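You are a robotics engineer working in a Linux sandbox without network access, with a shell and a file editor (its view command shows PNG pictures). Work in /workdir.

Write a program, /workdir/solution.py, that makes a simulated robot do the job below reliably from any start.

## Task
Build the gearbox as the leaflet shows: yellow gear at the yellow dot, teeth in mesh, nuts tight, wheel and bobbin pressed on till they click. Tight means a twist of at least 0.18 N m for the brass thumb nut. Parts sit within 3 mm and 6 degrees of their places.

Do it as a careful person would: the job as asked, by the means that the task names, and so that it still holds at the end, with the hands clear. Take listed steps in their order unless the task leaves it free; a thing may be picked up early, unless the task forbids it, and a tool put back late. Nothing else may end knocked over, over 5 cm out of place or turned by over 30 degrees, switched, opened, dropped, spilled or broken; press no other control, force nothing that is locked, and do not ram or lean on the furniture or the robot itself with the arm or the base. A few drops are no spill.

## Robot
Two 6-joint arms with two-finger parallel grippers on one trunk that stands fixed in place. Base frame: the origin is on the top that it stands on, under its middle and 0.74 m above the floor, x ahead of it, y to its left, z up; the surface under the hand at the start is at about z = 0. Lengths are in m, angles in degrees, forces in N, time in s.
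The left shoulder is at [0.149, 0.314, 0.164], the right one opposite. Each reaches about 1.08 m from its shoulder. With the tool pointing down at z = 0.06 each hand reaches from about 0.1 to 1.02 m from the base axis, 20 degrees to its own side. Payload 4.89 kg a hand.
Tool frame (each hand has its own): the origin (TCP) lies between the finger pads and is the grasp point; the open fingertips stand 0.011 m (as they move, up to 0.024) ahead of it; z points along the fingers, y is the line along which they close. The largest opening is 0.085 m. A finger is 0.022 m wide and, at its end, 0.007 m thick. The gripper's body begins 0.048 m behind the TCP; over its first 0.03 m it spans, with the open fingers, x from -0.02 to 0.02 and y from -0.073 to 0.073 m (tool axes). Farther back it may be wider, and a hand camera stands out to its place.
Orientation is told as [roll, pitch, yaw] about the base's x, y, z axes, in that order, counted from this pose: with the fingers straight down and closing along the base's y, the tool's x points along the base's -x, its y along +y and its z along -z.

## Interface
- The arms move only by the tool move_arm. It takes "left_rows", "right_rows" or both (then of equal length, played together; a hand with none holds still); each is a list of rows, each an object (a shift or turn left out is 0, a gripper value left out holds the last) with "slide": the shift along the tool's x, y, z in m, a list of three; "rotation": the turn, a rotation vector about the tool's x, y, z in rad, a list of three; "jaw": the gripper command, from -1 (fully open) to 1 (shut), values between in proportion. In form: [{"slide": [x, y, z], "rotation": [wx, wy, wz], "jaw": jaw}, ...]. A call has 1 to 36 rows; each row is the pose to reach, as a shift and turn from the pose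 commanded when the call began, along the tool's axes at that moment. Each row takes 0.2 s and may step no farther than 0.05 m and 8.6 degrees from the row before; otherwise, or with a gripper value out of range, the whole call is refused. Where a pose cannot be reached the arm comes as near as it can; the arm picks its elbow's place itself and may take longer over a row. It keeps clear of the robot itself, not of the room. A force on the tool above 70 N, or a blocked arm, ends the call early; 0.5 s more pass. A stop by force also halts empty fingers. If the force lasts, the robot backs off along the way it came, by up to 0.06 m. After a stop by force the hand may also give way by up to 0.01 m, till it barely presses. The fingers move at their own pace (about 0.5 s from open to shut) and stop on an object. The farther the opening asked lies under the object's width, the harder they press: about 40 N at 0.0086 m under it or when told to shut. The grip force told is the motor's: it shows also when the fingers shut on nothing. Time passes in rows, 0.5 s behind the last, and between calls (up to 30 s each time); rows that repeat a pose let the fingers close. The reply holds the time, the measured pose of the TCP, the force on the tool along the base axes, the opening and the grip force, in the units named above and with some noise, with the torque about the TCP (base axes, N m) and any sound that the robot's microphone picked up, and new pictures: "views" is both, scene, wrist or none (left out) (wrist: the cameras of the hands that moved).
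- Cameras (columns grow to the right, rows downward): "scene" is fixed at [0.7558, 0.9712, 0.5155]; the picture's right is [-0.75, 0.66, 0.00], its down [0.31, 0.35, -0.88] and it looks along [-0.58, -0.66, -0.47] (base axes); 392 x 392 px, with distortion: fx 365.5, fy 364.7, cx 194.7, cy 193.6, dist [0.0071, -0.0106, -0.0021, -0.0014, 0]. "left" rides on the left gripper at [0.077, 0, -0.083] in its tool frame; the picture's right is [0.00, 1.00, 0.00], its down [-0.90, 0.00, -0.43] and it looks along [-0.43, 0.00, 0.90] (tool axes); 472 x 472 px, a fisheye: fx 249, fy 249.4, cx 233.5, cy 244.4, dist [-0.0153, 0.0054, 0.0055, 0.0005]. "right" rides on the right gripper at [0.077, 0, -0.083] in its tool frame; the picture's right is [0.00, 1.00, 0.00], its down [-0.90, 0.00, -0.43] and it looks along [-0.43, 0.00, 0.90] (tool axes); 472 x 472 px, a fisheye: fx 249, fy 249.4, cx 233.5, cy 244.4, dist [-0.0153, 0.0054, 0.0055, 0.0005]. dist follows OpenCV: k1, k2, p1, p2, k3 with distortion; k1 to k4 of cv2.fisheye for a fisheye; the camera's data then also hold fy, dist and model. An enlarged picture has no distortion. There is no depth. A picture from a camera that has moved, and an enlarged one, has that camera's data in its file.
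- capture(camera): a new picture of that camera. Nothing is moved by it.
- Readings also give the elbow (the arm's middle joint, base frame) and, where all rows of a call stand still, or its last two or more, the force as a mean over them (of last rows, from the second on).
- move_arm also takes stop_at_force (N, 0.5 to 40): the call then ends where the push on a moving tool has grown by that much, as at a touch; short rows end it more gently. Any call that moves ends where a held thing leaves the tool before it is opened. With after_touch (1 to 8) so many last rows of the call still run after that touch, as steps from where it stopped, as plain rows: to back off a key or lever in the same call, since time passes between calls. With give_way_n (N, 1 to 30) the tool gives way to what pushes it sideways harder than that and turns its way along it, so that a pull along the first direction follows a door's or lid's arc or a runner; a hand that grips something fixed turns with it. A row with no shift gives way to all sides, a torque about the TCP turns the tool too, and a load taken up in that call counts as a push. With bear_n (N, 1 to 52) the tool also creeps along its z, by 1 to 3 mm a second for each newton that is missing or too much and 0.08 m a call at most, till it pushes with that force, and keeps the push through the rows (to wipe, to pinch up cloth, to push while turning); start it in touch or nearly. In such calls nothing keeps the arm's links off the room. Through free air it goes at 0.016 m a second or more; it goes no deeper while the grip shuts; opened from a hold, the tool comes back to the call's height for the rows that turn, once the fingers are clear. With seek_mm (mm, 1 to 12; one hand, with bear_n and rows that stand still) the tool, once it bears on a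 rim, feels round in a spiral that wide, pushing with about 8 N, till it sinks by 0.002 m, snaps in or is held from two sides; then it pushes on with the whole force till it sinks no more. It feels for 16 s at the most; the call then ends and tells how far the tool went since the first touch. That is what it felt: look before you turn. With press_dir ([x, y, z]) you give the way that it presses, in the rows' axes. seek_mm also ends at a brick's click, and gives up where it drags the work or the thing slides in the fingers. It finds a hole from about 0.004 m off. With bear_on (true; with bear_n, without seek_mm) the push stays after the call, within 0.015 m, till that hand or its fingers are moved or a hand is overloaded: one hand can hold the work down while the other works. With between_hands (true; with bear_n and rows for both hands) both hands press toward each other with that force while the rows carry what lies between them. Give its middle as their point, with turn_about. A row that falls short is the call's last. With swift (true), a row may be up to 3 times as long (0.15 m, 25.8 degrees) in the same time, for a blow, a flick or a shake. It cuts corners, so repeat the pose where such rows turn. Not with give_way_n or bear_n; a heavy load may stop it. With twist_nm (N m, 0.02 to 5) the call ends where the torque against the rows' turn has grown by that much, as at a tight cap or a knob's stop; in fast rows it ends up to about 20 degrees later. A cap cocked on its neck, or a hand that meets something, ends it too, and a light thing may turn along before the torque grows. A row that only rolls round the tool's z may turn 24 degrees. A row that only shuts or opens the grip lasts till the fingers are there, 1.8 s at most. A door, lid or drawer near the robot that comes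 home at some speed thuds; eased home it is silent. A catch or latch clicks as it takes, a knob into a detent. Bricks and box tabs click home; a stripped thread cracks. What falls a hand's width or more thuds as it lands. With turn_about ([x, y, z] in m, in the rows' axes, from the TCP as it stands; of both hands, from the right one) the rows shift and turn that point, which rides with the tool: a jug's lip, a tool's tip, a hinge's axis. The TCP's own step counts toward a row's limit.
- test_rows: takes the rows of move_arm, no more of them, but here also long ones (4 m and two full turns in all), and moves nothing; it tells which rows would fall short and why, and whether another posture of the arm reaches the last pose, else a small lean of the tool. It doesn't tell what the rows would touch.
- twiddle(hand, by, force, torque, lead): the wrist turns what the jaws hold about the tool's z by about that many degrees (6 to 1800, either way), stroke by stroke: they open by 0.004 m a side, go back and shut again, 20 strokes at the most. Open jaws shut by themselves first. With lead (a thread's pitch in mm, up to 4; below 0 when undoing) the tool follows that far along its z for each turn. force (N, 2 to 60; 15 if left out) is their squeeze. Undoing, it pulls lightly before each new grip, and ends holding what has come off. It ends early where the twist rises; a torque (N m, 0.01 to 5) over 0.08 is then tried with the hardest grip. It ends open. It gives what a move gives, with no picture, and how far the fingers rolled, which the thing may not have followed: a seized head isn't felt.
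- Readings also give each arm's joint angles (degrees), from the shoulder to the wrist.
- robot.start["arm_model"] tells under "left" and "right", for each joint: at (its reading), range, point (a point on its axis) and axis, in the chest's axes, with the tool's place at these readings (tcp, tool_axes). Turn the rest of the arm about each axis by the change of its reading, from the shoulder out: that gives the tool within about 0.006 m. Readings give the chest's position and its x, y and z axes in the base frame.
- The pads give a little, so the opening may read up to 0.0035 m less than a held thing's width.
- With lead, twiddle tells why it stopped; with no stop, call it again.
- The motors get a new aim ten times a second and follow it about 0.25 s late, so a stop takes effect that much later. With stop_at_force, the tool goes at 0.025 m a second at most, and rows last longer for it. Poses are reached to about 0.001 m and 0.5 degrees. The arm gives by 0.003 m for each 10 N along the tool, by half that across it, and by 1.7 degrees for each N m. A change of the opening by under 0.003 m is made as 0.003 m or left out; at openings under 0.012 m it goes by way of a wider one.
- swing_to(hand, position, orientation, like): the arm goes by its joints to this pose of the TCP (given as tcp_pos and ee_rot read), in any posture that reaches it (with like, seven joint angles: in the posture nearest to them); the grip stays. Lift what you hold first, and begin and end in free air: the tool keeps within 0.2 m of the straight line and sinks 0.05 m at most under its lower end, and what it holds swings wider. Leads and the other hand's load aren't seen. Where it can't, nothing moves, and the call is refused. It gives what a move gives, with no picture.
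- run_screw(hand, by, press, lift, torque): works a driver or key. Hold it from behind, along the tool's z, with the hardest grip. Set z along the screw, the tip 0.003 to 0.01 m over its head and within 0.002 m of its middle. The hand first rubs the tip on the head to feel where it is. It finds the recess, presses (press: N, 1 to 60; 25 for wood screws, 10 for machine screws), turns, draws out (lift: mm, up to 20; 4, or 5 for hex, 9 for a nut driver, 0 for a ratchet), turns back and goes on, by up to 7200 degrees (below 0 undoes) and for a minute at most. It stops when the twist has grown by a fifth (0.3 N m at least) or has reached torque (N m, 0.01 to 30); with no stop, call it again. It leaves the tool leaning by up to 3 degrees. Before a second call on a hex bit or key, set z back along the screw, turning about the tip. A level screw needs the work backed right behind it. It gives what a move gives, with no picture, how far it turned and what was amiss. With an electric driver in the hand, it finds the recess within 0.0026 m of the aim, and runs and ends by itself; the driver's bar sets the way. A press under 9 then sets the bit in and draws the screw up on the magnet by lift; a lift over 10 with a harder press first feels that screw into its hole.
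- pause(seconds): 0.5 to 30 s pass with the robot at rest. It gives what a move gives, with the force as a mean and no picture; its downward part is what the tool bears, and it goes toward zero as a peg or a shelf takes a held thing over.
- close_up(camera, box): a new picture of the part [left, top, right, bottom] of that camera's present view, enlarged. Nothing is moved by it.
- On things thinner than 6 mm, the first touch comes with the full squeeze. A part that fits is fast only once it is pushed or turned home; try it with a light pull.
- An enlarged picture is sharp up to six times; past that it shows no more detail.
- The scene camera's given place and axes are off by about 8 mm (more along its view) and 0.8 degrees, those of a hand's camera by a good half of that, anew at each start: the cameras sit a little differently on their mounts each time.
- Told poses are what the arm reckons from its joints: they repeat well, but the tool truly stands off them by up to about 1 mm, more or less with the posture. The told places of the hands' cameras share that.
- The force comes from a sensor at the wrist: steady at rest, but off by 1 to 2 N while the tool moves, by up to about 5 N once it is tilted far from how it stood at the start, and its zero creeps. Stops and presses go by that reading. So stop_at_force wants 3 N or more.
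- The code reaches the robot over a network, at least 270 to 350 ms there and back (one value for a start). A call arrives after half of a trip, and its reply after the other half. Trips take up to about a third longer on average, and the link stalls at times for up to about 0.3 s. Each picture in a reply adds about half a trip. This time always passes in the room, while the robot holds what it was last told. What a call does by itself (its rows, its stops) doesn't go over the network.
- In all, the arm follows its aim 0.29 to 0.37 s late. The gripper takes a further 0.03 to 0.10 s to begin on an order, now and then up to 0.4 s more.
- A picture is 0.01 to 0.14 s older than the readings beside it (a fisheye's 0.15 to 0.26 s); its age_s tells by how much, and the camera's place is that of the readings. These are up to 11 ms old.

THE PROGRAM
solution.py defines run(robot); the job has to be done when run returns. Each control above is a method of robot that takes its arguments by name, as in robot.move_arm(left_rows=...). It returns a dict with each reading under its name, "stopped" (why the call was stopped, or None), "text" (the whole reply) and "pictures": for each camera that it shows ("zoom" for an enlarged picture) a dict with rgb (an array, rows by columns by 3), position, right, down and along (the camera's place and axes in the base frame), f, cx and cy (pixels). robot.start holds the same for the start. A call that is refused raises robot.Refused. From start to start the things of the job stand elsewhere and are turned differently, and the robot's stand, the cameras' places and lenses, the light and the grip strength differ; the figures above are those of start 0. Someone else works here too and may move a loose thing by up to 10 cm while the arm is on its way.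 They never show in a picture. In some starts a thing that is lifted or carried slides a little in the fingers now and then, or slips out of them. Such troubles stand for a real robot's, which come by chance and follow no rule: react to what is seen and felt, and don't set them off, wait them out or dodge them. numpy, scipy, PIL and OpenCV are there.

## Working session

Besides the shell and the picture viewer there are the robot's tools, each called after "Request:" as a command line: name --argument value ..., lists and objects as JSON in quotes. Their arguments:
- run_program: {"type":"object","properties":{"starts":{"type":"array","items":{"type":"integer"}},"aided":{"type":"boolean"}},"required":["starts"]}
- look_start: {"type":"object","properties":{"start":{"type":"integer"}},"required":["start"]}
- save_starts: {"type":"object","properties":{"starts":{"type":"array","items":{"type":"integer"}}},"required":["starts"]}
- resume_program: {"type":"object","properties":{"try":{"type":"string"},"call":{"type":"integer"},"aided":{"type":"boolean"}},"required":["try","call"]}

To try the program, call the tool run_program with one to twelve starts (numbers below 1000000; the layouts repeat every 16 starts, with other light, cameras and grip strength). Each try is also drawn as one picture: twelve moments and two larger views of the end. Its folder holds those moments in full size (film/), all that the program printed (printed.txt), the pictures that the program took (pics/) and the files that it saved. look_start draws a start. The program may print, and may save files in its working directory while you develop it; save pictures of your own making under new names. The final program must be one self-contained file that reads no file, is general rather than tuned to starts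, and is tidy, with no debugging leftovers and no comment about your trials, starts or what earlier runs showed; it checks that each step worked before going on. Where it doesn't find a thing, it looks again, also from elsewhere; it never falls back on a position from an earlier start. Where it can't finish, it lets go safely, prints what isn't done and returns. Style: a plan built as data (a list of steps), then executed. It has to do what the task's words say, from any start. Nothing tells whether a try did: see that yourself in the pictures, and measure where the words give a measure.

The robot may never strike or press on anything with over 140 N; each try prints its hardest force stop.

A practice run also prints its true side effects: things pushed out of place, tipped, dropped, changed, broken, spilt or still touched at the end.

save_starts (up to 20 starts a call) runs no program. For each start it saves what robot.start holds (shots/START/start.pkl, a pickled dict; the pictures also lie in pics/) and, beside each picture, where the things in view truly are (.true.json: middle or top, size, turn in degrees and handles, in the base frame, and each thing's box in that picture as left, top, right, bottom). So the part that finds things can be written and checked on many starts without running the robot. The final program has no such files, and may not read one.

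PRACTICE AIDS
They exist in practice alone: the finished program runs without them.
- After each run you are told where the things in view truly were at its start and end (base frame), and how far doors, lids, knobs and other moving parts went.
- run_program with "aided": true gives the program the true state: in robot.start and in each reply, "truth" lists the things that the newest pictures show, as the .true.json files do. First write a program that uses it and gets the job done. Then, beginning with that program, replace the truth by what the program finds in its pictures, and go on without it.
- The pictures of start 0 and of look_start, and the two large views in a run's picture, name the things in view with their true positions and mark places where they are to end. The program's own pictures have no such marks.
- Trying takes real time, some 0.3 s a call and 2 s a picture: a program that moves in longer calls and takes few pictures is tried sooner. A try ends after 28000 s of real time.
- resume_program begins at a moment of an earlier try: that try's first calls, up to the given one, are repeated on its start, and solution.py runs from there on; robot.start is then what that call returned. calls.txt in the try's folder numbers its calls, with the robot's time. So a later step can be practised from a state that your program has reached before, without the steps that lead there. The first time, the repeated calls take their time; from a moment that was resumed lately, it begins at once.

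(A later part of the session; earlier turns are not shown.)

```bash
cd /workdir && cat src/c_vision.py
```

```text
# -------------------------------------------------------------------------------------- vision

class Camera:
    """What is known of a hand's camera: its pose in the tool's frame, and its colour cast."""

    def __init__(self, picture, tool):
        axes = Rotation.from_matrix(np.column_stack([picture['right'], picture['down'], picture['along']]))
        self.mount = inverse(tool) @ pose(1000 * np.asarray(picture['position']), axes.as_matrix())
        self.gains = np.ones(3, np.float32)


class View:
    """A picture of a hand's camera, taken with the tool at `tool` and opened to `gap`."""

    def __init__(self, picture, camera, tool, gap):
        self.camera, self.tool, self.gap = camera, tool, gap
        self.rgb = picture['rgb'].astype(np.float32)
        self.focal = np.array([picture['f'], picture.get('fy', picture['f'])])
        self.centre = np.array([picture['cx'], picture['cy']])
        self.fisheye = picture['dist'] if picture.get('model') == 'fisheye' else None
        self.hand = hand_shape(gap)
        self.slope_maps = {}

    @property
    def frame(self):
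        return self.tool @ self.camera.mount

    @property
    def eye(self):
        return self.frame[:3, 3]

    def project(self, points, frame=None):
        local = carry(inverse(self.frame if frame is None else frame), points)
        if self.fisheye is None:
            return self.centre + self.focal * local[..., :2] / np.maximum(local[..., 2:], 1)
        angle = np.arctan2(length(local[..., :2]), local[..., 2])
        bent = angle * (1 + sum(k * angle ** (2 * i + 2) for i, k in enumerate(self.fisheye)))
        return self.centre + self.focal * unit(local[..., :2]) * bent[..., None]

    def scale(self, point):
        """Pixels to the mm at a point."""
        return self.focal[0] / (length(point - self.eye) if self.fisheye is not None
                                else max(dot(point - self.eye, self.frame[:3, 2]), 1))

    def sees(self, points, others=()):
        """Which points lie in the picture, hidden neither by the hand nor by the other things."""
        pixels = self.project(points)
        seen = ((pixels > 3) & (pixels < np.array(self.rgb.shape[1::-1]) - 4)).all(1)
        seen &= between(points - self.eye, self.frame[:3, 2]) < 56
        for shape, frame in [Thing(self.hand, self.tool), *others]:
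            seen[seen] = ~shape.hides(carry(inverse(frame), points[seen]), carry(inverse(frame), self.eye))
        return seen

    def colours(self, points):
        """The colours at a 2-d array of points, freed from the camera's cast."""
        return sample(self.rgb, self.project(points)) * self.camera.gains

    def slopes(self, blur):
        """The colour steps toward the right and downward, at a blur in pixels."""
        blur = max(1.0, round(2 * blur) / 2)
        if blur not in self.slope_maps:
            smooth = cv2.GaussianBlur(self.rgb, (0, 0), blur) * float(2.5 * np.hypot(blur, 1) / 8)
            self.slope_maps[blur] = [cv2.Sobel(smooth, cv2.CV_32F, *order) for order in ((1, 0), (0, 1))]
        return self.slope_maps[blur]

    def edges(self, shape, frame, others=(), most=2000):
        """A shape's edges in this picture: its points, their pixels and the normals there."""
        points, ways = shape.edges(carry(inverse(frame), self.eye), most)
        seen = self.sees(carry(frame, points), others)
        points, ways = points[seen], ways[seen]
        pixels = self.project(carry(frame, points))
        return points, pixels, unit(self.project(carry(frame, points + 0.2 * ways)) - pixels)[:, ::-1] * [1, -1]


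def sample(image, pixels):
    pixels = pixels.astype(np.float32)
    return cv2.remap(image, pixels[..., 0], pixels[..., 1], cv2.INTER_LINEAR, borderMode=cv2.BORDER_REPLICATE)


def firmness(step):
    """How surely a colour step of this size is an edge, from 0 to 1."""
    return step ** 2 / (step ** 2 + 14.0 ** 2)


Match = namedtuple('Match', 'view points pixels normals weights scale')


def match_edges(view, shape, frame, reach, others=()):
    """For each point on the shape's edges, the best edge in the picture within `reach` mm across it."""
    points, pixels, normals = view.edges(shape, frame, others)
    scale = view.scale(frame[:3, 3])
    if not len(points):
        return Match(view, points, pixels, normals, np.zeros(0), scale)
    offsets = np.linspace(-1, 1, 25) * max(reach * scale, 2)
    probes = pixels[:, None] + offsets[None, :, None] * normals[:, None]
    right, down = (sample(slope, probes) for slope in view.slopes(reach * scale / 6))
    across = length(right * normals[:, None, :1] + down * normals[:, None, 1:])
    along = length(right * normals[:, None, 1:] - down * normals[:, None, :1])
    peaks = (across[:, 1:-1] > across[:, :-2]) & (across[:, 1:-1] >= across[:, 2:])
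    merit = peaks * np.maximum(across - along, 0)[:, 1:-1]
    best = (np.sqrt(merit) * (1 - 0.6 * (offsets[1:-1] / offsets[-1]) ** 2)).argmax(1)
    rows = np.arange(len(points))
    before, peak, after = (across[rows, best + k] for k in range(3))
    fine = np.clip(0.5 * (before - after) / np.minimum(before - 2 * peak + after, -1e-6), -1, 1)
    shift = offsets[best + 1] + fine * (offsets[1] - offsets[0])
    return Match(view, points, pixels + shift[:, None] * normals, normals, firmness(merit[rows, best]), scale)


def misfits(match, frame, mount=None):
    """How far, in mm, the shape at this pose lies beside the matched edges."""
    camera = match.view.frame if mount is None else match.view.tool @ mount
    return dot(match.view.project(carry(frame, match.points), camera) - match.pixels, match.normals) / match.scale


def settle(errors, values, weights, spread):
    """Robust least squares: the values that make errors(values) small, each held near 0 to about 1."""
    weights = weights * min(1.0, 60 / max(weights.sum(), 1)) / 0.25 ** 2
    for _ in range(4):
        now = errors(values)
        slopes = np.column_stack([errors(values + 1e-3 * row) - now for row in np.eye(len(values))]) / 1e-3
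        weighted = slopes.T * weights / (1 + (now / spread) ** 2)
        values = values - np.linalg.solve(weighted @ slopes + np.eye(len(values)), weighted @ now + values)
    return values


Fit = namedtuple('Fit', 'pose support')


def fit_pose(views, shape, guess, slack, others=(), about=None, reaches=(2.0, 1.4, 1.0, 0.7)):
    """Fits a shape's edges to the pictures. `slack` tells how far it may shift along and turn about
    the axes of the frame `about`, or else its own. Support is the share of its edges that are found."""
    about = guess if about is None else about
    relative = inverse(about) @ guess
    slack = np.array(slack, float)
    free = np.flatnonzero(slack)

    def placed(values):
        six = np.zeros(6)
        six[free] = values * slack[free]
        return about @ nudge(six) @ relative

    def errors(values):
        frame = placed(values)
        return np.concatenate([misfits(match, frame) for match in matches])

    found = np.zeros(len(free))
    for reach in reaches:
        matches = [match_edges(view, shape, placed(found), reach, others) for view in views]
        weights = np.concatenate([match.weights for match in matches])
        if len(weights) < 12:
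            return Fit(guess, 0.0)
        found = settle(errors, found, weights, reach / 3)
    return Fit(placed(found), float(np.mean(weights * np.exp(-(errors(found) / 0.5) ** 2))))


def search_poses(views, shape, guesses, shifts, grain, others=()):
    """Tries each guessed pose at each shift, `grain` mm apart, and gives the fits, the best first."""
    middle = guesses[0][:3, 3]
    ways = compass(np.arange(12) * 15.0)[:, :2].astype(np.float32)
    scores = np.zeros((len(guesses), len(shifts)))
    for view in views:
        scale = view.scale(middle)
        right, down = view.slopes(grain * scale / 4)
        steps = np.array([length(right * x + down * y) for x, y in ways])
        size = 2 * int(grain * scale / 3) + 1
        maps = np.array([cv2.dilate(layer, np.ones((size, size), np.uint8))
                         for layer in firmness(np.maximum(steps - 1.5 * np.roll(steps, 6, 0), 0) / 2)])
        maps[:, [0, -1]] = maps[:, :, [0, -1]] = 0
        moves = view.project(middle + shifts) - view.project(middle)
        in_the_way = [other for other in others if not view.sees(carry(guesses[0], shape.points), [other]).all()]
        for row, guess in zip(scores, guesses):
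            _, pixels, normals = view.edges(shape, guess, in_the_way, 240)
            u, v = np.clip(np.rint(pixels + moves[:, None]).astype(int), 0, len(maps[0]) - 1).T
            row += maps[np.rint(heading(normals) / 15).astype(int)[:, None] % 12, v, u].sum(0) / (len(u) + 10)
    fits = [Fit(pose(shifts[row.argmax()]) @ guess, row.max() / len(views)) for row, guess in zip(scores, guesses)]
    return sorted(fits, key=lambda fit: -fit.support)


def level_shifts(extent, step):
    line = np.arange(-extent, extent + step / 2, step)
    shifts = grid(line, line).reshape(-1, 3)
    return shifts[length(shifts) <= extent + step / 2]


def ramp(value, low, high):
    return np.clip((value - low) / (high - low), 0, 1)


def likeness(rgb, colour):
    """How much each pixel looks like a part of this colour, from 0 to 1."""
    r, g, b = np.moveaxis(rgb + 6, -1, 0)
    if colour == 'red':
        return ramp(r / np.maximum(g, b), 1.6, 2.0)
    if colour == 'blue':
        return ramp(b / r, 1.5, 1.9) * ramp(b / g, 1.2, 1.4)
    if colour == 'green':
        return ramp(g / np.maximum(r, b), 1.2, 1.35)
    if colour == 'teal':
        return ramp(np.minimum(g, b) / r, 1.3, 1.7) * ramp(g / b, 0.8, 0.9) * ramp(b / g, 0.75, 0.85)
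    if colour in ('yellow', 'brass'):
        return ramp(g / b, 1.7, 2.2) * ramp(g / r, 0.45, 0.55) * ramp(r / g, 0.9, 1.0)
    return ramp(np.minimum(np.minimum(r, g), b) / np.maximum(np.maximum(r, g), b), 0.72, 0.84)


def find_board(views):
    """The kit board's pose, and how well its pattern of wood, grey and teal fits there."""
    cell = 5.0
    points = grid(np.arange(-150, 950, cell), np.arange(-950, 950, cell), 20)
    total, count = np.zeros((2,) + points.shape[:2], np.float32)
    for view in views:
        seen = view.sees(points.reshape(-1, 3)).reshape(count.shape)
        weight = seen / length(points - view.eye) ** 6
        r, _, b = np.moveaxis(view.colours(points) + 6, -1, 0)
        total += weight * np.clip((r - b) / (r + b), -0.2, 0.28) * 1e16
        count += weight * 1e16
    seen = (count > 0).astype(np.float32)
    warmth = total / np.maximum(count, 1e-9)
    line = np.arange(-76, 77) * cell
    best = Fit(np.eye(4), 0.0)
    for yaw in np.arange(0, 360, 2.5):
        local = (grid(line, line) @ turn('z', yaw))[..., :2]

        def patch(centre, half):
            return (np.abs(local - centre) < half).all(-1).astype(np.float32)

        def summed(image, kernel):
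            return cv2.filter2D(image, -1, kernel, borderType=cv2.BORDER_CONSTANT)

        window = patch((0, 0), np.add(BOARD_HALF, 35))
        pattern = (patch((0, 0), BOARD_HALF) - patch(BASE_ON_BOARD, (114, 38))
                   - patch(RACK_ON_BOARD, (60, 14)) - 1.5 * patch(BAR_ON_BOARD, (114, 16)))
        n = summed(seen, window) + 1
        sum_p, sum_w = summed(seen, pattern), summed(warmth, window)
        spread = (summed(seen, pattern ** 2) - sum_p ** 2 / n) * (summed(warmth ** 2, window) - sum_w ** 2 / n)
        score = (summed(warmth, pattern) - sum_p * sum_w / n) / np.sqrt(np.maximum(spread, 1) * window.sum() / n)
        at = np.unravel_index(score.argmax(), score.shape)
        if score[at] > best.support:
            best = Fit(pose(points[at] * [1, 1, 0], turn('z', yaw)), float(score[at]))
    return best


def calibrate(views, poses, others):
    """Corrects the camera's mount so that the poses at which the views show the base become one."""
    camera, told = views[0].camera, views[0].camera.mount
    slack = np.array([5, 5, 5, 0.6, 0.6, 0.6, 30, 30, 0.5, 0, 0, 5])
    guess = pose([*poses[0][:2, 3], PLATE_TOP], turn('z', heading(poses[0][:3, 0])))

    def errors(values):
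        mount, base = told @ nudge((values * slack)[:6]), guess @ nudge((values * slack)[6:])
        return np.concatenate([misfits(match, base, mount) for match in matches])

    found = np.zeros(12)
    for reach, spread in ((1.0, 10), (1.0, 1), (1.0, 0.4), (0.7, 0.3)):
        matches = [match_edges(view, BASE, frame, reach, others) for view, frame in zip(views, poses)]
        weights = np.concatenate([match.weights for match in matches])
        found = settle(errors, found, weights, spread)
        camera.mount = told @ nudge((found * slack)[:6])
        poses = [guess @ nudge((found * slack)[6:])] * len(views)
    return Fit(poses[0], float(np.mean(weights * np.exp(-(errors(found) / 0.5) ** 2))))
```

```bash
cd /workdir && cat src/d_arm.py
```

```text
# ------------------------------------------------------------------------------- room and arms

TRUNK = [Thing(Shape([block(100, 56, 0, 110, (-15, 0))]), pose()),
         Thing(Shape([drum(35, 0, 850)]), pose((-10, 0, 100), turn('y', -12.7)))]
COLUMN = Shape([drum(76, -164, 66)])


class Room:
    """What is known of the things round the robot."""

    def __init__(self):
        self.fixed = list(TRUNK)
        self.board = None
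        self.base = None
        self.loose = []
        self.fitted = {}

    def things(self, but=None):
        things = self.fixed + self.loose
        if self.board is not None:
            things += [Thing(BOARD, self.board), Thing(LEAFLET, self.board @ LEAFLET_ON_BOARD)]
        if self.base is not None:
            things += [Thing(BASE, self.base)] + self.fitted_things(but)
        return things

    def fitted_things(self, but=None):
        return [Thing(step.part, self.base @ place) for step, place in self.fitted.items() if step is not but]

    def forget(self, thing):
        self.loose = [other for other in self.loose if other is not thing]

    def ground(self, points):
        """The height of the top on which a thing at each of these places would lie."""
        heights = np.full(points.shape[:-1], self.board[2, 3])
        for shape, frame in [Thing(BOARD, self.board), Thing(BASE, self.base)] + self.fitted_things():
            local = carry(inverse(frame), points)
            for prism in (prism for prism in shape.prisms if prism.radius > 15):
                local[..., 2] = prism.box[:, 2].mean()
                heights = np.maximum(heights, np.where(prism.distance(local) < 0, frame[2, 3] + prism.high, -np.inf))
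        return heights

    def sunk(self, points):
        """How deep the deepest of these points would lie in the table or the board."""
        local = carry(inverse(self.board), points)
        return -min(local[:, 2].min(), BOARD.distance(local).min())

    def clearance(self, centres, radii):
        """For each row of balls, how far it stays from the table and from the things on it."""
        free = centres[..., 2] - (0 if self.board is None else self.board[2, 3])
        for shape, frame in self.things():
            free = np.minimum(free, shape.distance(carry(inverse(frame), centres)))
        return (free - radii).min(-1)


class Arm:
    """One arm with its hand and camera."""

    WRIST, WRIST_LINK, SIDEWAYS, UPPER_ARM, FOREARM = 242, 100, 134, 425, 392
    ROW_TURN = 7.5

    def __init__(self, robot, side, room):
        self.robot, self.side, self.room = robot, side, room
        self.reading = dict(robot.start)
        self.foot = 1000 * np.add(robot.start['chest position'], robot.start['arm_model'][side]['point'][0])
        self.outward = np.sign(self.foot[1])
        self.camera = Camera(robot.start['pictures'][side], self.tool)
        self.first_view = View(robot.start['pictures'][side], self.camera, self.tool, self.gap)
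        self.aim = self.tool
        self.load = None
        self.shunned = []
        self.clicks = 0
        self.tare = self.upward_force
        room.fixed.append(Thing(COLUMN, pose(self.foot)))

    # Readings

    @property
    def tool(self):
        return pose(1000 * np.array(self.reading[self.side + '_tcp_pos']),
                    turn('xyz', self.reading[self.side + '_ee_rot']) @ FINGERS_DOWN)

    @property
    def gap(self):
        return 1000 * self.reading[self.side + '_finger_gap']

    @property
    def upward_force(self):
        return self.reading[self.side + '_force'][2]

    @property
    def held(self):
        """The part in the hand, where it is in the room."""
        return Thing(self.load.shape, self.tool @ self.load.pose)

    def hang(self):
        """How far the fingertips or the load stand ahead of the TCP."""
        ahead = carry(self.load.pose, self.load.shape.vertices)[:, 2].max() if self.load else 0
        return max(ahead, tip_reach(self.gap))

    def fits(self, part):
        """Whether the opening is that of a grip on this part."""
        return -4.5 < self.gap - part.width < 2.5

    def call(self, control, **arguments):
        try:
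            reply = getattr(self.robot, control)(**arguments)
        except self.robot.Refused as refusal:
            raise Trouble(f'{control} was refused: {refusal}')
        self.reading.update(reply)
        self.clicks += any(sound in str(reply.get('heard')) for sound in ('snap', 'click'))
        if self.load and ('left the tool' in (reply.get('stopped') or '') or self.gap < 4):
            name, self.load = self.load.shape.name, None
            raise Trouble(f'the {name} slipped out of the fingers')
        return reply

    # What the arm can do

    def swing(self, tools):
        """The heading of the plane in which the arm folds, and how far out in it the wrist lies."""
        wrist = backed(tools, self.WRIST)[..., :3, 3] - self.foot
        out = np.sqrt(np.maximum(length(wrist[..., :2]) ** 2 - self.SIDEWAYS ** 2, 0))
        return wrap(heading(wrist) + self.outward * np.degrees(np.arctan2(self.SIDEWAYS, out))), out

    def posture(self, tools):
        """For each pose: whether the joints allow it, the roll of the wrist, and points on the links."""
        swing, out = self.swing(tools)
        ahead, aside = compass(swing), -self.outward * compass(swing + 90)
        link = unit(self.outward * np.cross(aside, tools[:, :3, 2]))
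        wrist = backed(tools, self.WRIST)[:, :3, 3]
        knuckle = wrist - self.WRIST_LINK * link
        far, high = dot(knuckle - self.foot, ahead), knuckle[:, 2] - self.foot[2]
        span = np.hypot(far, high)
        rise = np.arctan2(high, far) + np.arccos(np.clip(
            (span ** 2 + self.UPPER_ARM ** 2 - self.FOREARM ** 2) / (2 * self.UPPER_ARM * span), -1, 1))
        elbow = self.foot + self.UPPER_ARM * (np.cos(rise)[:, None] * ahead + np.sin(rise)[:, None] * UP)
        roll = np.degrees(np.arctan2(-dot(tools[:, :3, 1], link), -dot(tools[:, :3, 0], link)))
        allowed = ((out > 50) & (span > 175) & (span < 795) & (np.degrees(rise) < 140)
                   & (np.abs(swing) < 165) & (np.abs(roll) < 168))
        forearm = knuckle - 127 * aside
        links = np.stack([wrist, knuckle, (knuckle + forearm) / 2, forearm, 0.75 * forearm + 0.25 * elbow], 1)
        bones = [(self.foot * [1, 1, 0], self.foot, 65), (self.foot, self.foot + 138 * aside[:, None], 60),
                 (self.foot + 138 * aside[:, None], (elbow + 138 * aside)[:, None], 55)]
        hand = hand_balls(60)
        balls = np.concatenate([carry_each(tools, hand[:, :3]), links], 1)
        radii = np.r_[hand[:, 3], 50, 45, 45, 45, 40]
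        for start, end, radius in bones:
            allowed &= (off_line(balls, start, end) - radii - radius).min(1) > 30
        return allowed, roll, links

    def clearance(self, tools, gap=None, laden=True):
        """How far hand, load and wrist stay from everything at each pose; below 0 where it is out of reach."""
        balls = hand_balls(self.gap if gap is None else gap)
        if laden and self.load:
            outline = self.load.shape.points[::1 + len(self.load.shape.points) // 60]
            balls = np.vstack([balls, np.c_[carry(self.load.pose, outline), np.zeros(len(outline))]])
        allowed, _, links = self.posture(tools)
        centres = np.concatenate([carry_each(tools[allowed], balls[:, :3]), links[allowed]], 1)
        free = np.full(len(tools), -100.0)
        free[allowed] = self.room.clearance(centres, np.r_[balls[:, 3], [60] * links.shape[1]])
        return free

    def effort(self, tools):
        """What it costs to go to each pose: the way there, and much more if the like has failed before."""
        rolls = self.posture(np.concatenate([self.tool[None], tools]))[1]
        cost = apart(tools, self.tool)[0] / 5 + np.abs(rolls[1:] - rolls[0]) + tilt_of(tools @ spun(180, 'x'))
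        for failed in self.shunned:
            distance, angle = apart(tools, failed)
            cost += 1000 * ((distance < 25) & (angle < 35))
        return cost

    # Routes

    def polar(self, tool):
        """A pose in the terms in which the arm moves best: swing, reach, height, lean and roll."""
        swing, out = self.swing(tool)
        rotation = turn('z', -swing) @ tool[:3, :3] @ FINGERS_DOWN
        lean = lean_of(rotation[:, 2])
        return np.array([swing, out, tool[2, 3], *lean.as_rotvec()[:2], heading(lean.inv().apply(rotation[:, 0]))])

    def from_polar(self, rows):
        swing, out, height, lean_x, lean_y, roll = rows.T
        lean = pose(rotation=Rotation.from_rotvec(np.c_[lean_x, lean_y, 0 * roll]).as_matrix())
        tools = spun(swing) @ lean @ facings(roll)
        wrist = self.foot + out[:, None] * compass(swing) - self.outward * self.SIDEWAYS * compass(swing + 90)
        tools[:, :3, 3] = wrist + self.WRIST * tools[:, :3, 2]
        tools[:, 2, 3] = height
        return tools

    def in_rows(self, path, pace):
        """Thins a finely drawn path out to the poses of rows."""
        distance, angle = apart(path[1:], path[:-1])
        cost = np.cumsum(np.maximum(distance / pace, angle / self.ROW_TURN))
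        marks = np.linspace(0, cost[-1], int(np.ceil(cost[-1] - 0.01)) + 1)[1:]
        return path[1:][np.minimum(np.searchsorted(cost, marks), len(cost) - 1)]

    def route(self, goal):
        """A free way to the goal, up, across and down; None if there is none."""
        start, end = self.polar(self.aim), self.polar(goal)
        margin = np.clip(self.clearance(np.array([self.tool, goal])).min() - 1, -50, 10)
        for height in self.hang() + np.array([85, 110, 140, 190, 250, 320]):
            corners = np.array([start, start, end, end])
            corners[1:3, 2] = np.maximum(corners[1:3, 2], height)
            up, across, down = (self.from_polar(np.linspace(a, b, 961)) for a, b in zip(corners, corners[1:]))
            if (self.clearance(across[::16]).min() > 14 and self.clearance(np.r_[up[::120], down[::120]]).min() > margin
                    and np.abs(np.diff(self.posture(across[::16])[1])).max() < 90):
                return np.concatenate([self.in_rows(up, 30), self.in_rows(across, 42), self.in_rows(down, 20)])
        return None

    # Moves

    def play(self, poses, gap=None, **options):
        """Takes the tool through these poses, a row each, and gives the last reply."""
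        for first in range(0, len(poses), 20):
            steps = inverse(self.aim) @ poses[first:first + 20]
            rows = [{'slide': list(step[:3, 3] / 1000), 'rotation': list(Rotation.from_matrix(step[:3, :3]).as_rotvec())}
                    for step in steps]
            if gap is not None:
                rows[0]['jaw'] = float(np.clip(1 - gap / 42.5, -1, 1))
            reply = self.call('move_arm', **{self.side + '_rows': rows}, **options)
            self.aim = self.aim @ steps[-1]
            if reply['stopped'] or 'bear_n' in options or apart(self.aim, self.tool)[0] > 4:
                self.aim = self.tool
                break
        return reply

    def line(self, goal, pace):
        """The poses on the straight way to the goal, `pace` mm apart."""
        distance, angle = apart(self.aim, goal)
        count = int(max(distance / pace, angle / self.ROW_TURN)) + 1
        return np.array([part_way(self.aim, goal, (k + 1) / count) for k in range(count)])

    def arrive(self, poses, gap=None):
        """Plays the poses, lets the tool settle and makes sure that it got there."""
        stopped = self.play(np.concatenate([poses, poses[-1:]]), gap)['stopped']
        distance, angle = apart(self.tool, poses[-1])
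        if stopped or distance > 4 or angle > 3:
            self.shunned.append(poses[-1])
            raise Trouble(f'a move did not arrive ({stopped or "it fell short"})')
        # The tool scatters round the commanded pose, so its readings on average tell where that is.
        self.aim = part_way(self.aim, self.tool, 0.3)
        self.tare = self.upward_force

    def move(self, goal, pace=25):
        self.arrive(self.line(goal, pace))

    def travel(self, goals, costs, gap=None):
        """Goes to the cheapest of the goals to which there is a free way, and tells which that was."""
        for index in np.argsort(costs)[:25]:
            route = self.route(goals[index]) if np.isfinite(costs[index]) else None
            if route is not None:
                self.arrive(np.concatenate([route, goals[index][None]]), gap)
                return index
        raise Trouble('there is no free way to where the hand is needed')

    def feel(self, goal, force, pace=4):
        """Goes straight toward the goal till the tool meets this force; tells whether it did."""
        return bool(self.play(self.line(goal, pace), stop_at_force=force)['stopped'])

    def seek(self):
        """Bears down and feels round in a spiral; tells whether the load sank in."""
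        start, down = self.tool, [float(-part) for part in self.aim[2, :3]]
        self.play(np.array([self.aim] * 3), bear_n=9, seek_mm=5, press_dir=down)
        return self.tool[2, 3] < start[2, 3] - 4

    def set_gap(self, gap):
        self.play(self.aim[None], gap)

    def weigh(self):
        """Lifts the load a little; if more than a loose part comes along, puts it back."""
        start = self.aim
        self.play(raised(start, np.array([2, 4, 4, 4])))
        if self.tare - self.upward_force > 3.5:
            self.play(self.line(start, 2))
            name, self.load = self.load.shape.name, None
            raise Trouble(f'the {name} does not come free')

    def rise(self, height):
        """Goes straight up, if need be, till fingertips and load are at least this high."""
        self.aim = self.tool
        if self.load:
            self.weigh()
        lack = height - (self.aim[2, 3] - self.hang())
        if lack > 1:
            self.move(raised(self.aim, lack), 15)

    def park(self):
        goals = pose(self.foot * [1, 1, 0] + (340, self.outward * 130, 350)) @ facings(np.arange(-90, 91, 30))
        self.travel(goals, self.effort(goals))

    # Pictures

    def look_from(self, point, distance, yaw=None, pitch=0, unlike=()):
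        """Aims the camera at a point: if it can, with this yaw and pitch and not as the views `unlike` did."""
        goals = pose(point) @ facings(np.arange(0, 360, 15) + (yaw or 0), (-20, 0, 12, 25, 40))
        goals = goals @ pose(-carry(self.camera.mount, distance * UP))
        eyes = (goals @ self.camera.mount)[:, :3, 3]
        costs = self.effort(goals)
        if yaw is not None:
            costs += 10 * apart(goals, facings(yaw, pitch)[0])[1]
        for view in unlike:
            costs += 30 * np.maximum(36 - between(eyes - point, view.eye - point), 0)
        self.travel(goals, np.where(self.clearance(goals) > 15, costs, np.inf))

    def wide_view(self):
        picture = self.call('capture', camera=self.side)['pictures'][self.side]
        return View(picture, self.camera, self.tool, self.gap)

    def close_view(self, point, radius):
        """An enlarged picture of what lies within this radius of a point."""
        frame = self.tool @ self.camera.mount
        side = len(self.first_view.rgb) - 1
        half = int(np.clip(self.first_view.focal[0] * np.arctan2(radius, length(point - frame[:3, 3])), 40, 190))
        u, v = (int(value) for value in np.clip(self.first_view.project(point, frame), half, side - half))
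        reply = self.call('close_up', camera=self.side, box=[u - half, v - half, u + half, v + half])
        return View(reply['pictures']['zoom'], self.camera, self.tool, self.gap)
```

```bash
cd /workdir && cat src/e_find.py src/f_grip.py
```

```text
# ------------------------------------------------------------------------------- finding parts

def find_base(view, guess, others):
    """The base's pose in one picture, near the guess and either way round."""
    guesses = combined(guess, spun([0, 180]), spun(np.arange(-4.5, 4.6, 1.5)))
    rough = search_poses([view], BASE, guesses, level_shifts(24, 1.5), 3, others)[0]
    return fit_pose([view], BASE, rough.pose, (5, 5, 5, 0, 0, 2), others, reaches=(3, 2, 1.2, 0.8))


class Overview:
    """Wide pictures of the board and the table round it, redrawn as seen from straight above."""

    CELL = 2.0

    def __init__(self, views, room):
        self.views = views
        self.points = carry(room.board, grid(np.arange(-520, 520, self.CELL), np.arange(-420, 260, self.CELL)))
        ground = room.ground(self.points)
        self.points[..., 2] = ground + 8
        self.weights = [unit(view.eye - self.points)[..., 2] ** 8 for view in views]
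        self.leave_out(room.things())
        table = np.vstack([view.colours(self.points)[(weight > 0.2) & (ground < BOARD_TOP / 2)]
                           for view, weight in zip(views, self.weights)])
        grey = np.median(unit(table + 1), 0)
        views[0].camera.gains *= grey.mean() / grey
        self.maps = [view.colours(self.points) for view in views]
        steps = cv2.morphologyEx(ground.astype(np.float32), cv2.MORPH_GRADIENT, np.ones((5, 5))) > 1
        self.cluttered = steps | (ground > BOARD_TOP + 5)

    def leave_out(self, things):
        """Takes from each map what these things hide in it, with a margin."""
        for view, weight in zip(self.views, self.weights):
            seen = view.sees(self.points.reshape(-1, 3), things).reshape(weight.shape)
            weight *= cv2.erode(seen.astype(np.uint8), np.ones((7, 7)))

    def marks(self, rgb, colour):
        """How much each cell of one map stands out as a part of this colour."""
        like = likeness(rgb, colour)
        if colour not in ('white', 'steel', 'black'):
            return np.maximum(like - cv2.medianBlur((255 * like).astype(np.uint8), 75) / 255, 0)
        shade = np.clip(rgb[..., 2], 0, 255).astype(np.uint8)
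        contrast = np.log((shade + 12.0) / (cv2.medianBlur(shade, 31) + 12.0))
        bright, dark = ramp(contrast, 0.04, 0.2), ramp(-contrast, 0.1, 0.6)
        marks = {'white': bright + 0.4 * dark, 'steel': bright + dark, 'black': dark}[colour]
        return like * marks * np.where(self.cluttered, 0.3, 1)

    def places(self, colour, count):
        """The likeliest places for a part of this colour, the best first."""
        def blurred(image):
            return cv2.GaussianBlur(image.astype(np.float32), (0, 0), 6 / self.CELL)

        salience = (sum(blurred(self.marks(rgb, colour) * weight) for rgb, weight in zip(self.maps, self.weights))
                    / (sum(blurred(weight) for weight in self.weights) + 0.2))
        places = []
        while len(places) < count and salience.max() > 0.05:
            labels = cv2.connectedComponents((salience > 0.5 * salience.max()).astype(np.uint8))[1]
            patch = labels == labels.flat[salience.argmax()]
            places.append(np.average(self.points[patch], 0, salience[patch]))
            salience[cv2.dilate(patch.astype(np.uint8), np.ones((11, 11))) > 0] = 0
        return places


def spins_of(part, pace):
    """The turns about its axis that make a part look different, `pace` mm apart at its rim."""
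    return spun(np.linspace(0, part.period, 1 + int(np.radians(part.period) * part.extent / pace), endpoint=False))


def standing_ways(part):
    """The ways in which a part may stand on an end."""
    return combined(spun([0] if part.even or part is BAR else [0, 180], 'y'), spins_of(part, 2.5))


def lying_ways(part):
    """The ways in which a part may lean or lie."""
    if part is BAR:
        return combined(spins_of(part, 5), np.r_[spun([-6, 6], 'y'), spun([-20, 20], 'x')])
    tilts = np.arange(15, 91 if part.even else 136, 15)
    leans = [combined(spun(np.arange(0, 360, 30 if tilt < 30 else 15)), spun(tilt, 'y')) for tilt in tilts]
    return combined(np.concatenate(leans), spins_of(part, 5))


def resting(part, turns, place):
    """The poses of a part so turned, with its middle over `place` and its lowest point at that height."""
    frames = pose(place) @ turns @ pose(-part.middle)
    return raised(frames, place[..., 2] + 0.4 - carry_each(frames, part.vertices)[..., 2].min(1))


def colour_share(views, part, frame):
    """How much of the part at this pose has the part's colour in the pictures."""
    inner = np.vstack([0.7 * prism.vertices + 0.3 * prism.box.mean(0) for prism in part.prisms])
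    return float(np.mean([likeness(view.colours(carry(frame, inner)[None]), part.colour) for view in views]))


def recognise(views, part, turns, place, room):
    """The best pose of a part that lies near a place, turned in about one of these ways."""
    others = room.things()
    heights = np.arange(-min(15, place[2] + 2), 15.1, 2.5)
    shifts = (level_shifts(12, 2)[:, None] + np.outer(heights, UP)).reshape(-1, 3)
    slack = (3, 3, 3, 8, 8, 4 if part.period else 0)
    best = Fit(None, 0.0)
    for rough in search_poses(views, part, resting(part, turns, place), shifts, 2.2, others)[:8]:
        fit = fit_pose(views, part, rough.pose, slack, others, rough.pose @ pose(part.middle), (3, 2, 1.4, 1, 0.7))
        sunk = part is not AXLE and room.sunk(carry(fit.pose, part.vertices)) > 3
        support = fit.support * ramp(colour_share(views, part, fit.pose), 0.05, 0.3)
        if support > best.support and not sunk:
            best = Fit(fit.pose, support)
    return best


def levelled(views, part, fit, room):
    """The pose of a part as standing exactly on an end, if the pictures bear that out; else as it was fitted."""
    flipped = pose(part.height * UP, turn('x', 180)) if tilt_of(fit.pose) > 90 else np.eye(4)
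    frame = fit.pose @ flipped
    level = min(room.board[2, 3] + np.array(LEVELS), key=lambda z: abs(z - frame[2, 3]))
    if tilt_of(frame) < 12 and abs(level - frame[2, 3]) < 2.5:
        upright = pose([*carry(frame, part.middle)[:2], level], turn('z', heading(frame[:3, 0])))
        level_fit = fit_pose(views, part, upright @ flipped, (1, 1, 0, 0, 0, 2 if part.period else 0), room.things())
        if level_fit.support > 0.85 * fit.support:
            frame = level_fit.pose @ flipped
    return frame if part.even else frame @ flipped

# --------------------------------------------------------------------------------------- grips
# A grip is a pose of the tool in the part's frame.

def opening_for(part):
    return part.width + 13


def grip_yaws(part):
    return np.arange(0, 360, min(part.period or 15, 180))


def straight_grips(thing):
    """The grips along a part's axis from above, with which it is fitted, and their costs."""
    part = thing.shape
    grips = pose((part.tips + tip_reach(part.width)) * UP) @ facings(grip_yaws(part))
    # Fingers that close level do not have to lift or press the part to centre it.
    return grips, 300 * np.abs((thing.pose @ grips)[:, 2, 1])


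def ways_down(part, loads):
    """For each pose of a part in the tool's frame and each pitch of the tool: what it costs to
    put the part down so, and how far above the table it has to be let go."""
    tools = facings(0, PITCHES)
    hand = hand_balls(part.width)
    hand_low = (carry_each(tools, hand[:, :3])[..., 2] - hand[:, 3]).min(1)
    frames = combined(tools, loads)
    part_low = (frames[:, 2, :3] @ part.vertices.T).min(1) + frames[:, 2, 3]
    fall = np.maximum(part_low.reshape(len(tools), -1) - hand_low[:, None] + 1.2, 0).T
    lean = tilt_of(frames).reshape(len(tools), -1).T
    if part.even:
        lean = np.minimum(lean, 180 - lean)
    cost = np.select([lean < part.rights + 3, (np.abs(lean - 90) < 4) & part.lies], [lean, 700], 1500 + 5 * lean)
    return np.where(fall < 6, cost + 12 * fall + PITCHES ** 2 / 60, np.inf), fall


def slanted_grips(thing):
    """The grips at any slant to a part's axis, and their costs with what has to follow them."""
    part, frame = thing
    _, low, high = part.band
    yaws = grip_yaws(part)
    if 6 < tilt_of(frame) < 174:
        yaws = heading(np.cross(UP, frame[:3, 2]) @ frame[:3, :3]) + np.array([90, -90])
    tip = tip_reach(part.width)
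    slants = facings(yaws, np.arange(-180, 180, 5))
    slants = slants[tilt_of(frame @ slants) > 115]
    offsets = pose([(x, 0, depth - tip) for x in (-6, -3, 0, 3, 6) for depth in (0, 1.5, 3, 5, 7, 10)])
    heights = np.linspace(low, high, 3 if high - low < 20 else 5)[1:-1]
    grips = combined(pose(np.outer(heights, UP)), slants, offsets)
    x, _, z = np.moveaxis(carry_each(inverse(grips), np.outer(np.arange(low + 0.25, high, 0.5), UP)), -1, 0)
    hold = ((np.abs(x) < PAD_HALF_WIDTH - 0.5) & (z < tip - 0.5) & (z > tip - PAD_LENGTH)).sum(1) / 2
    hand = hand_balls(part.width)
    lowest = (carry_each(frame @ grips, hand[:, :3])[..., 2] - hand[:, 3]).min(1)
    useful = (hold > 3.5) & (lowest > carry(frame, part.vertices)[:, 2].min())
    grips, hold = grips[useful], hold[useful]
    slant = 180 - tilt_of(grips)
    restaging = 100 + ways_down(part, inverse(grips))[0].min(1)
    return grips, np.where(slant < part.slant, slant ** 2 / 30, restaging) + 900 / hold
```

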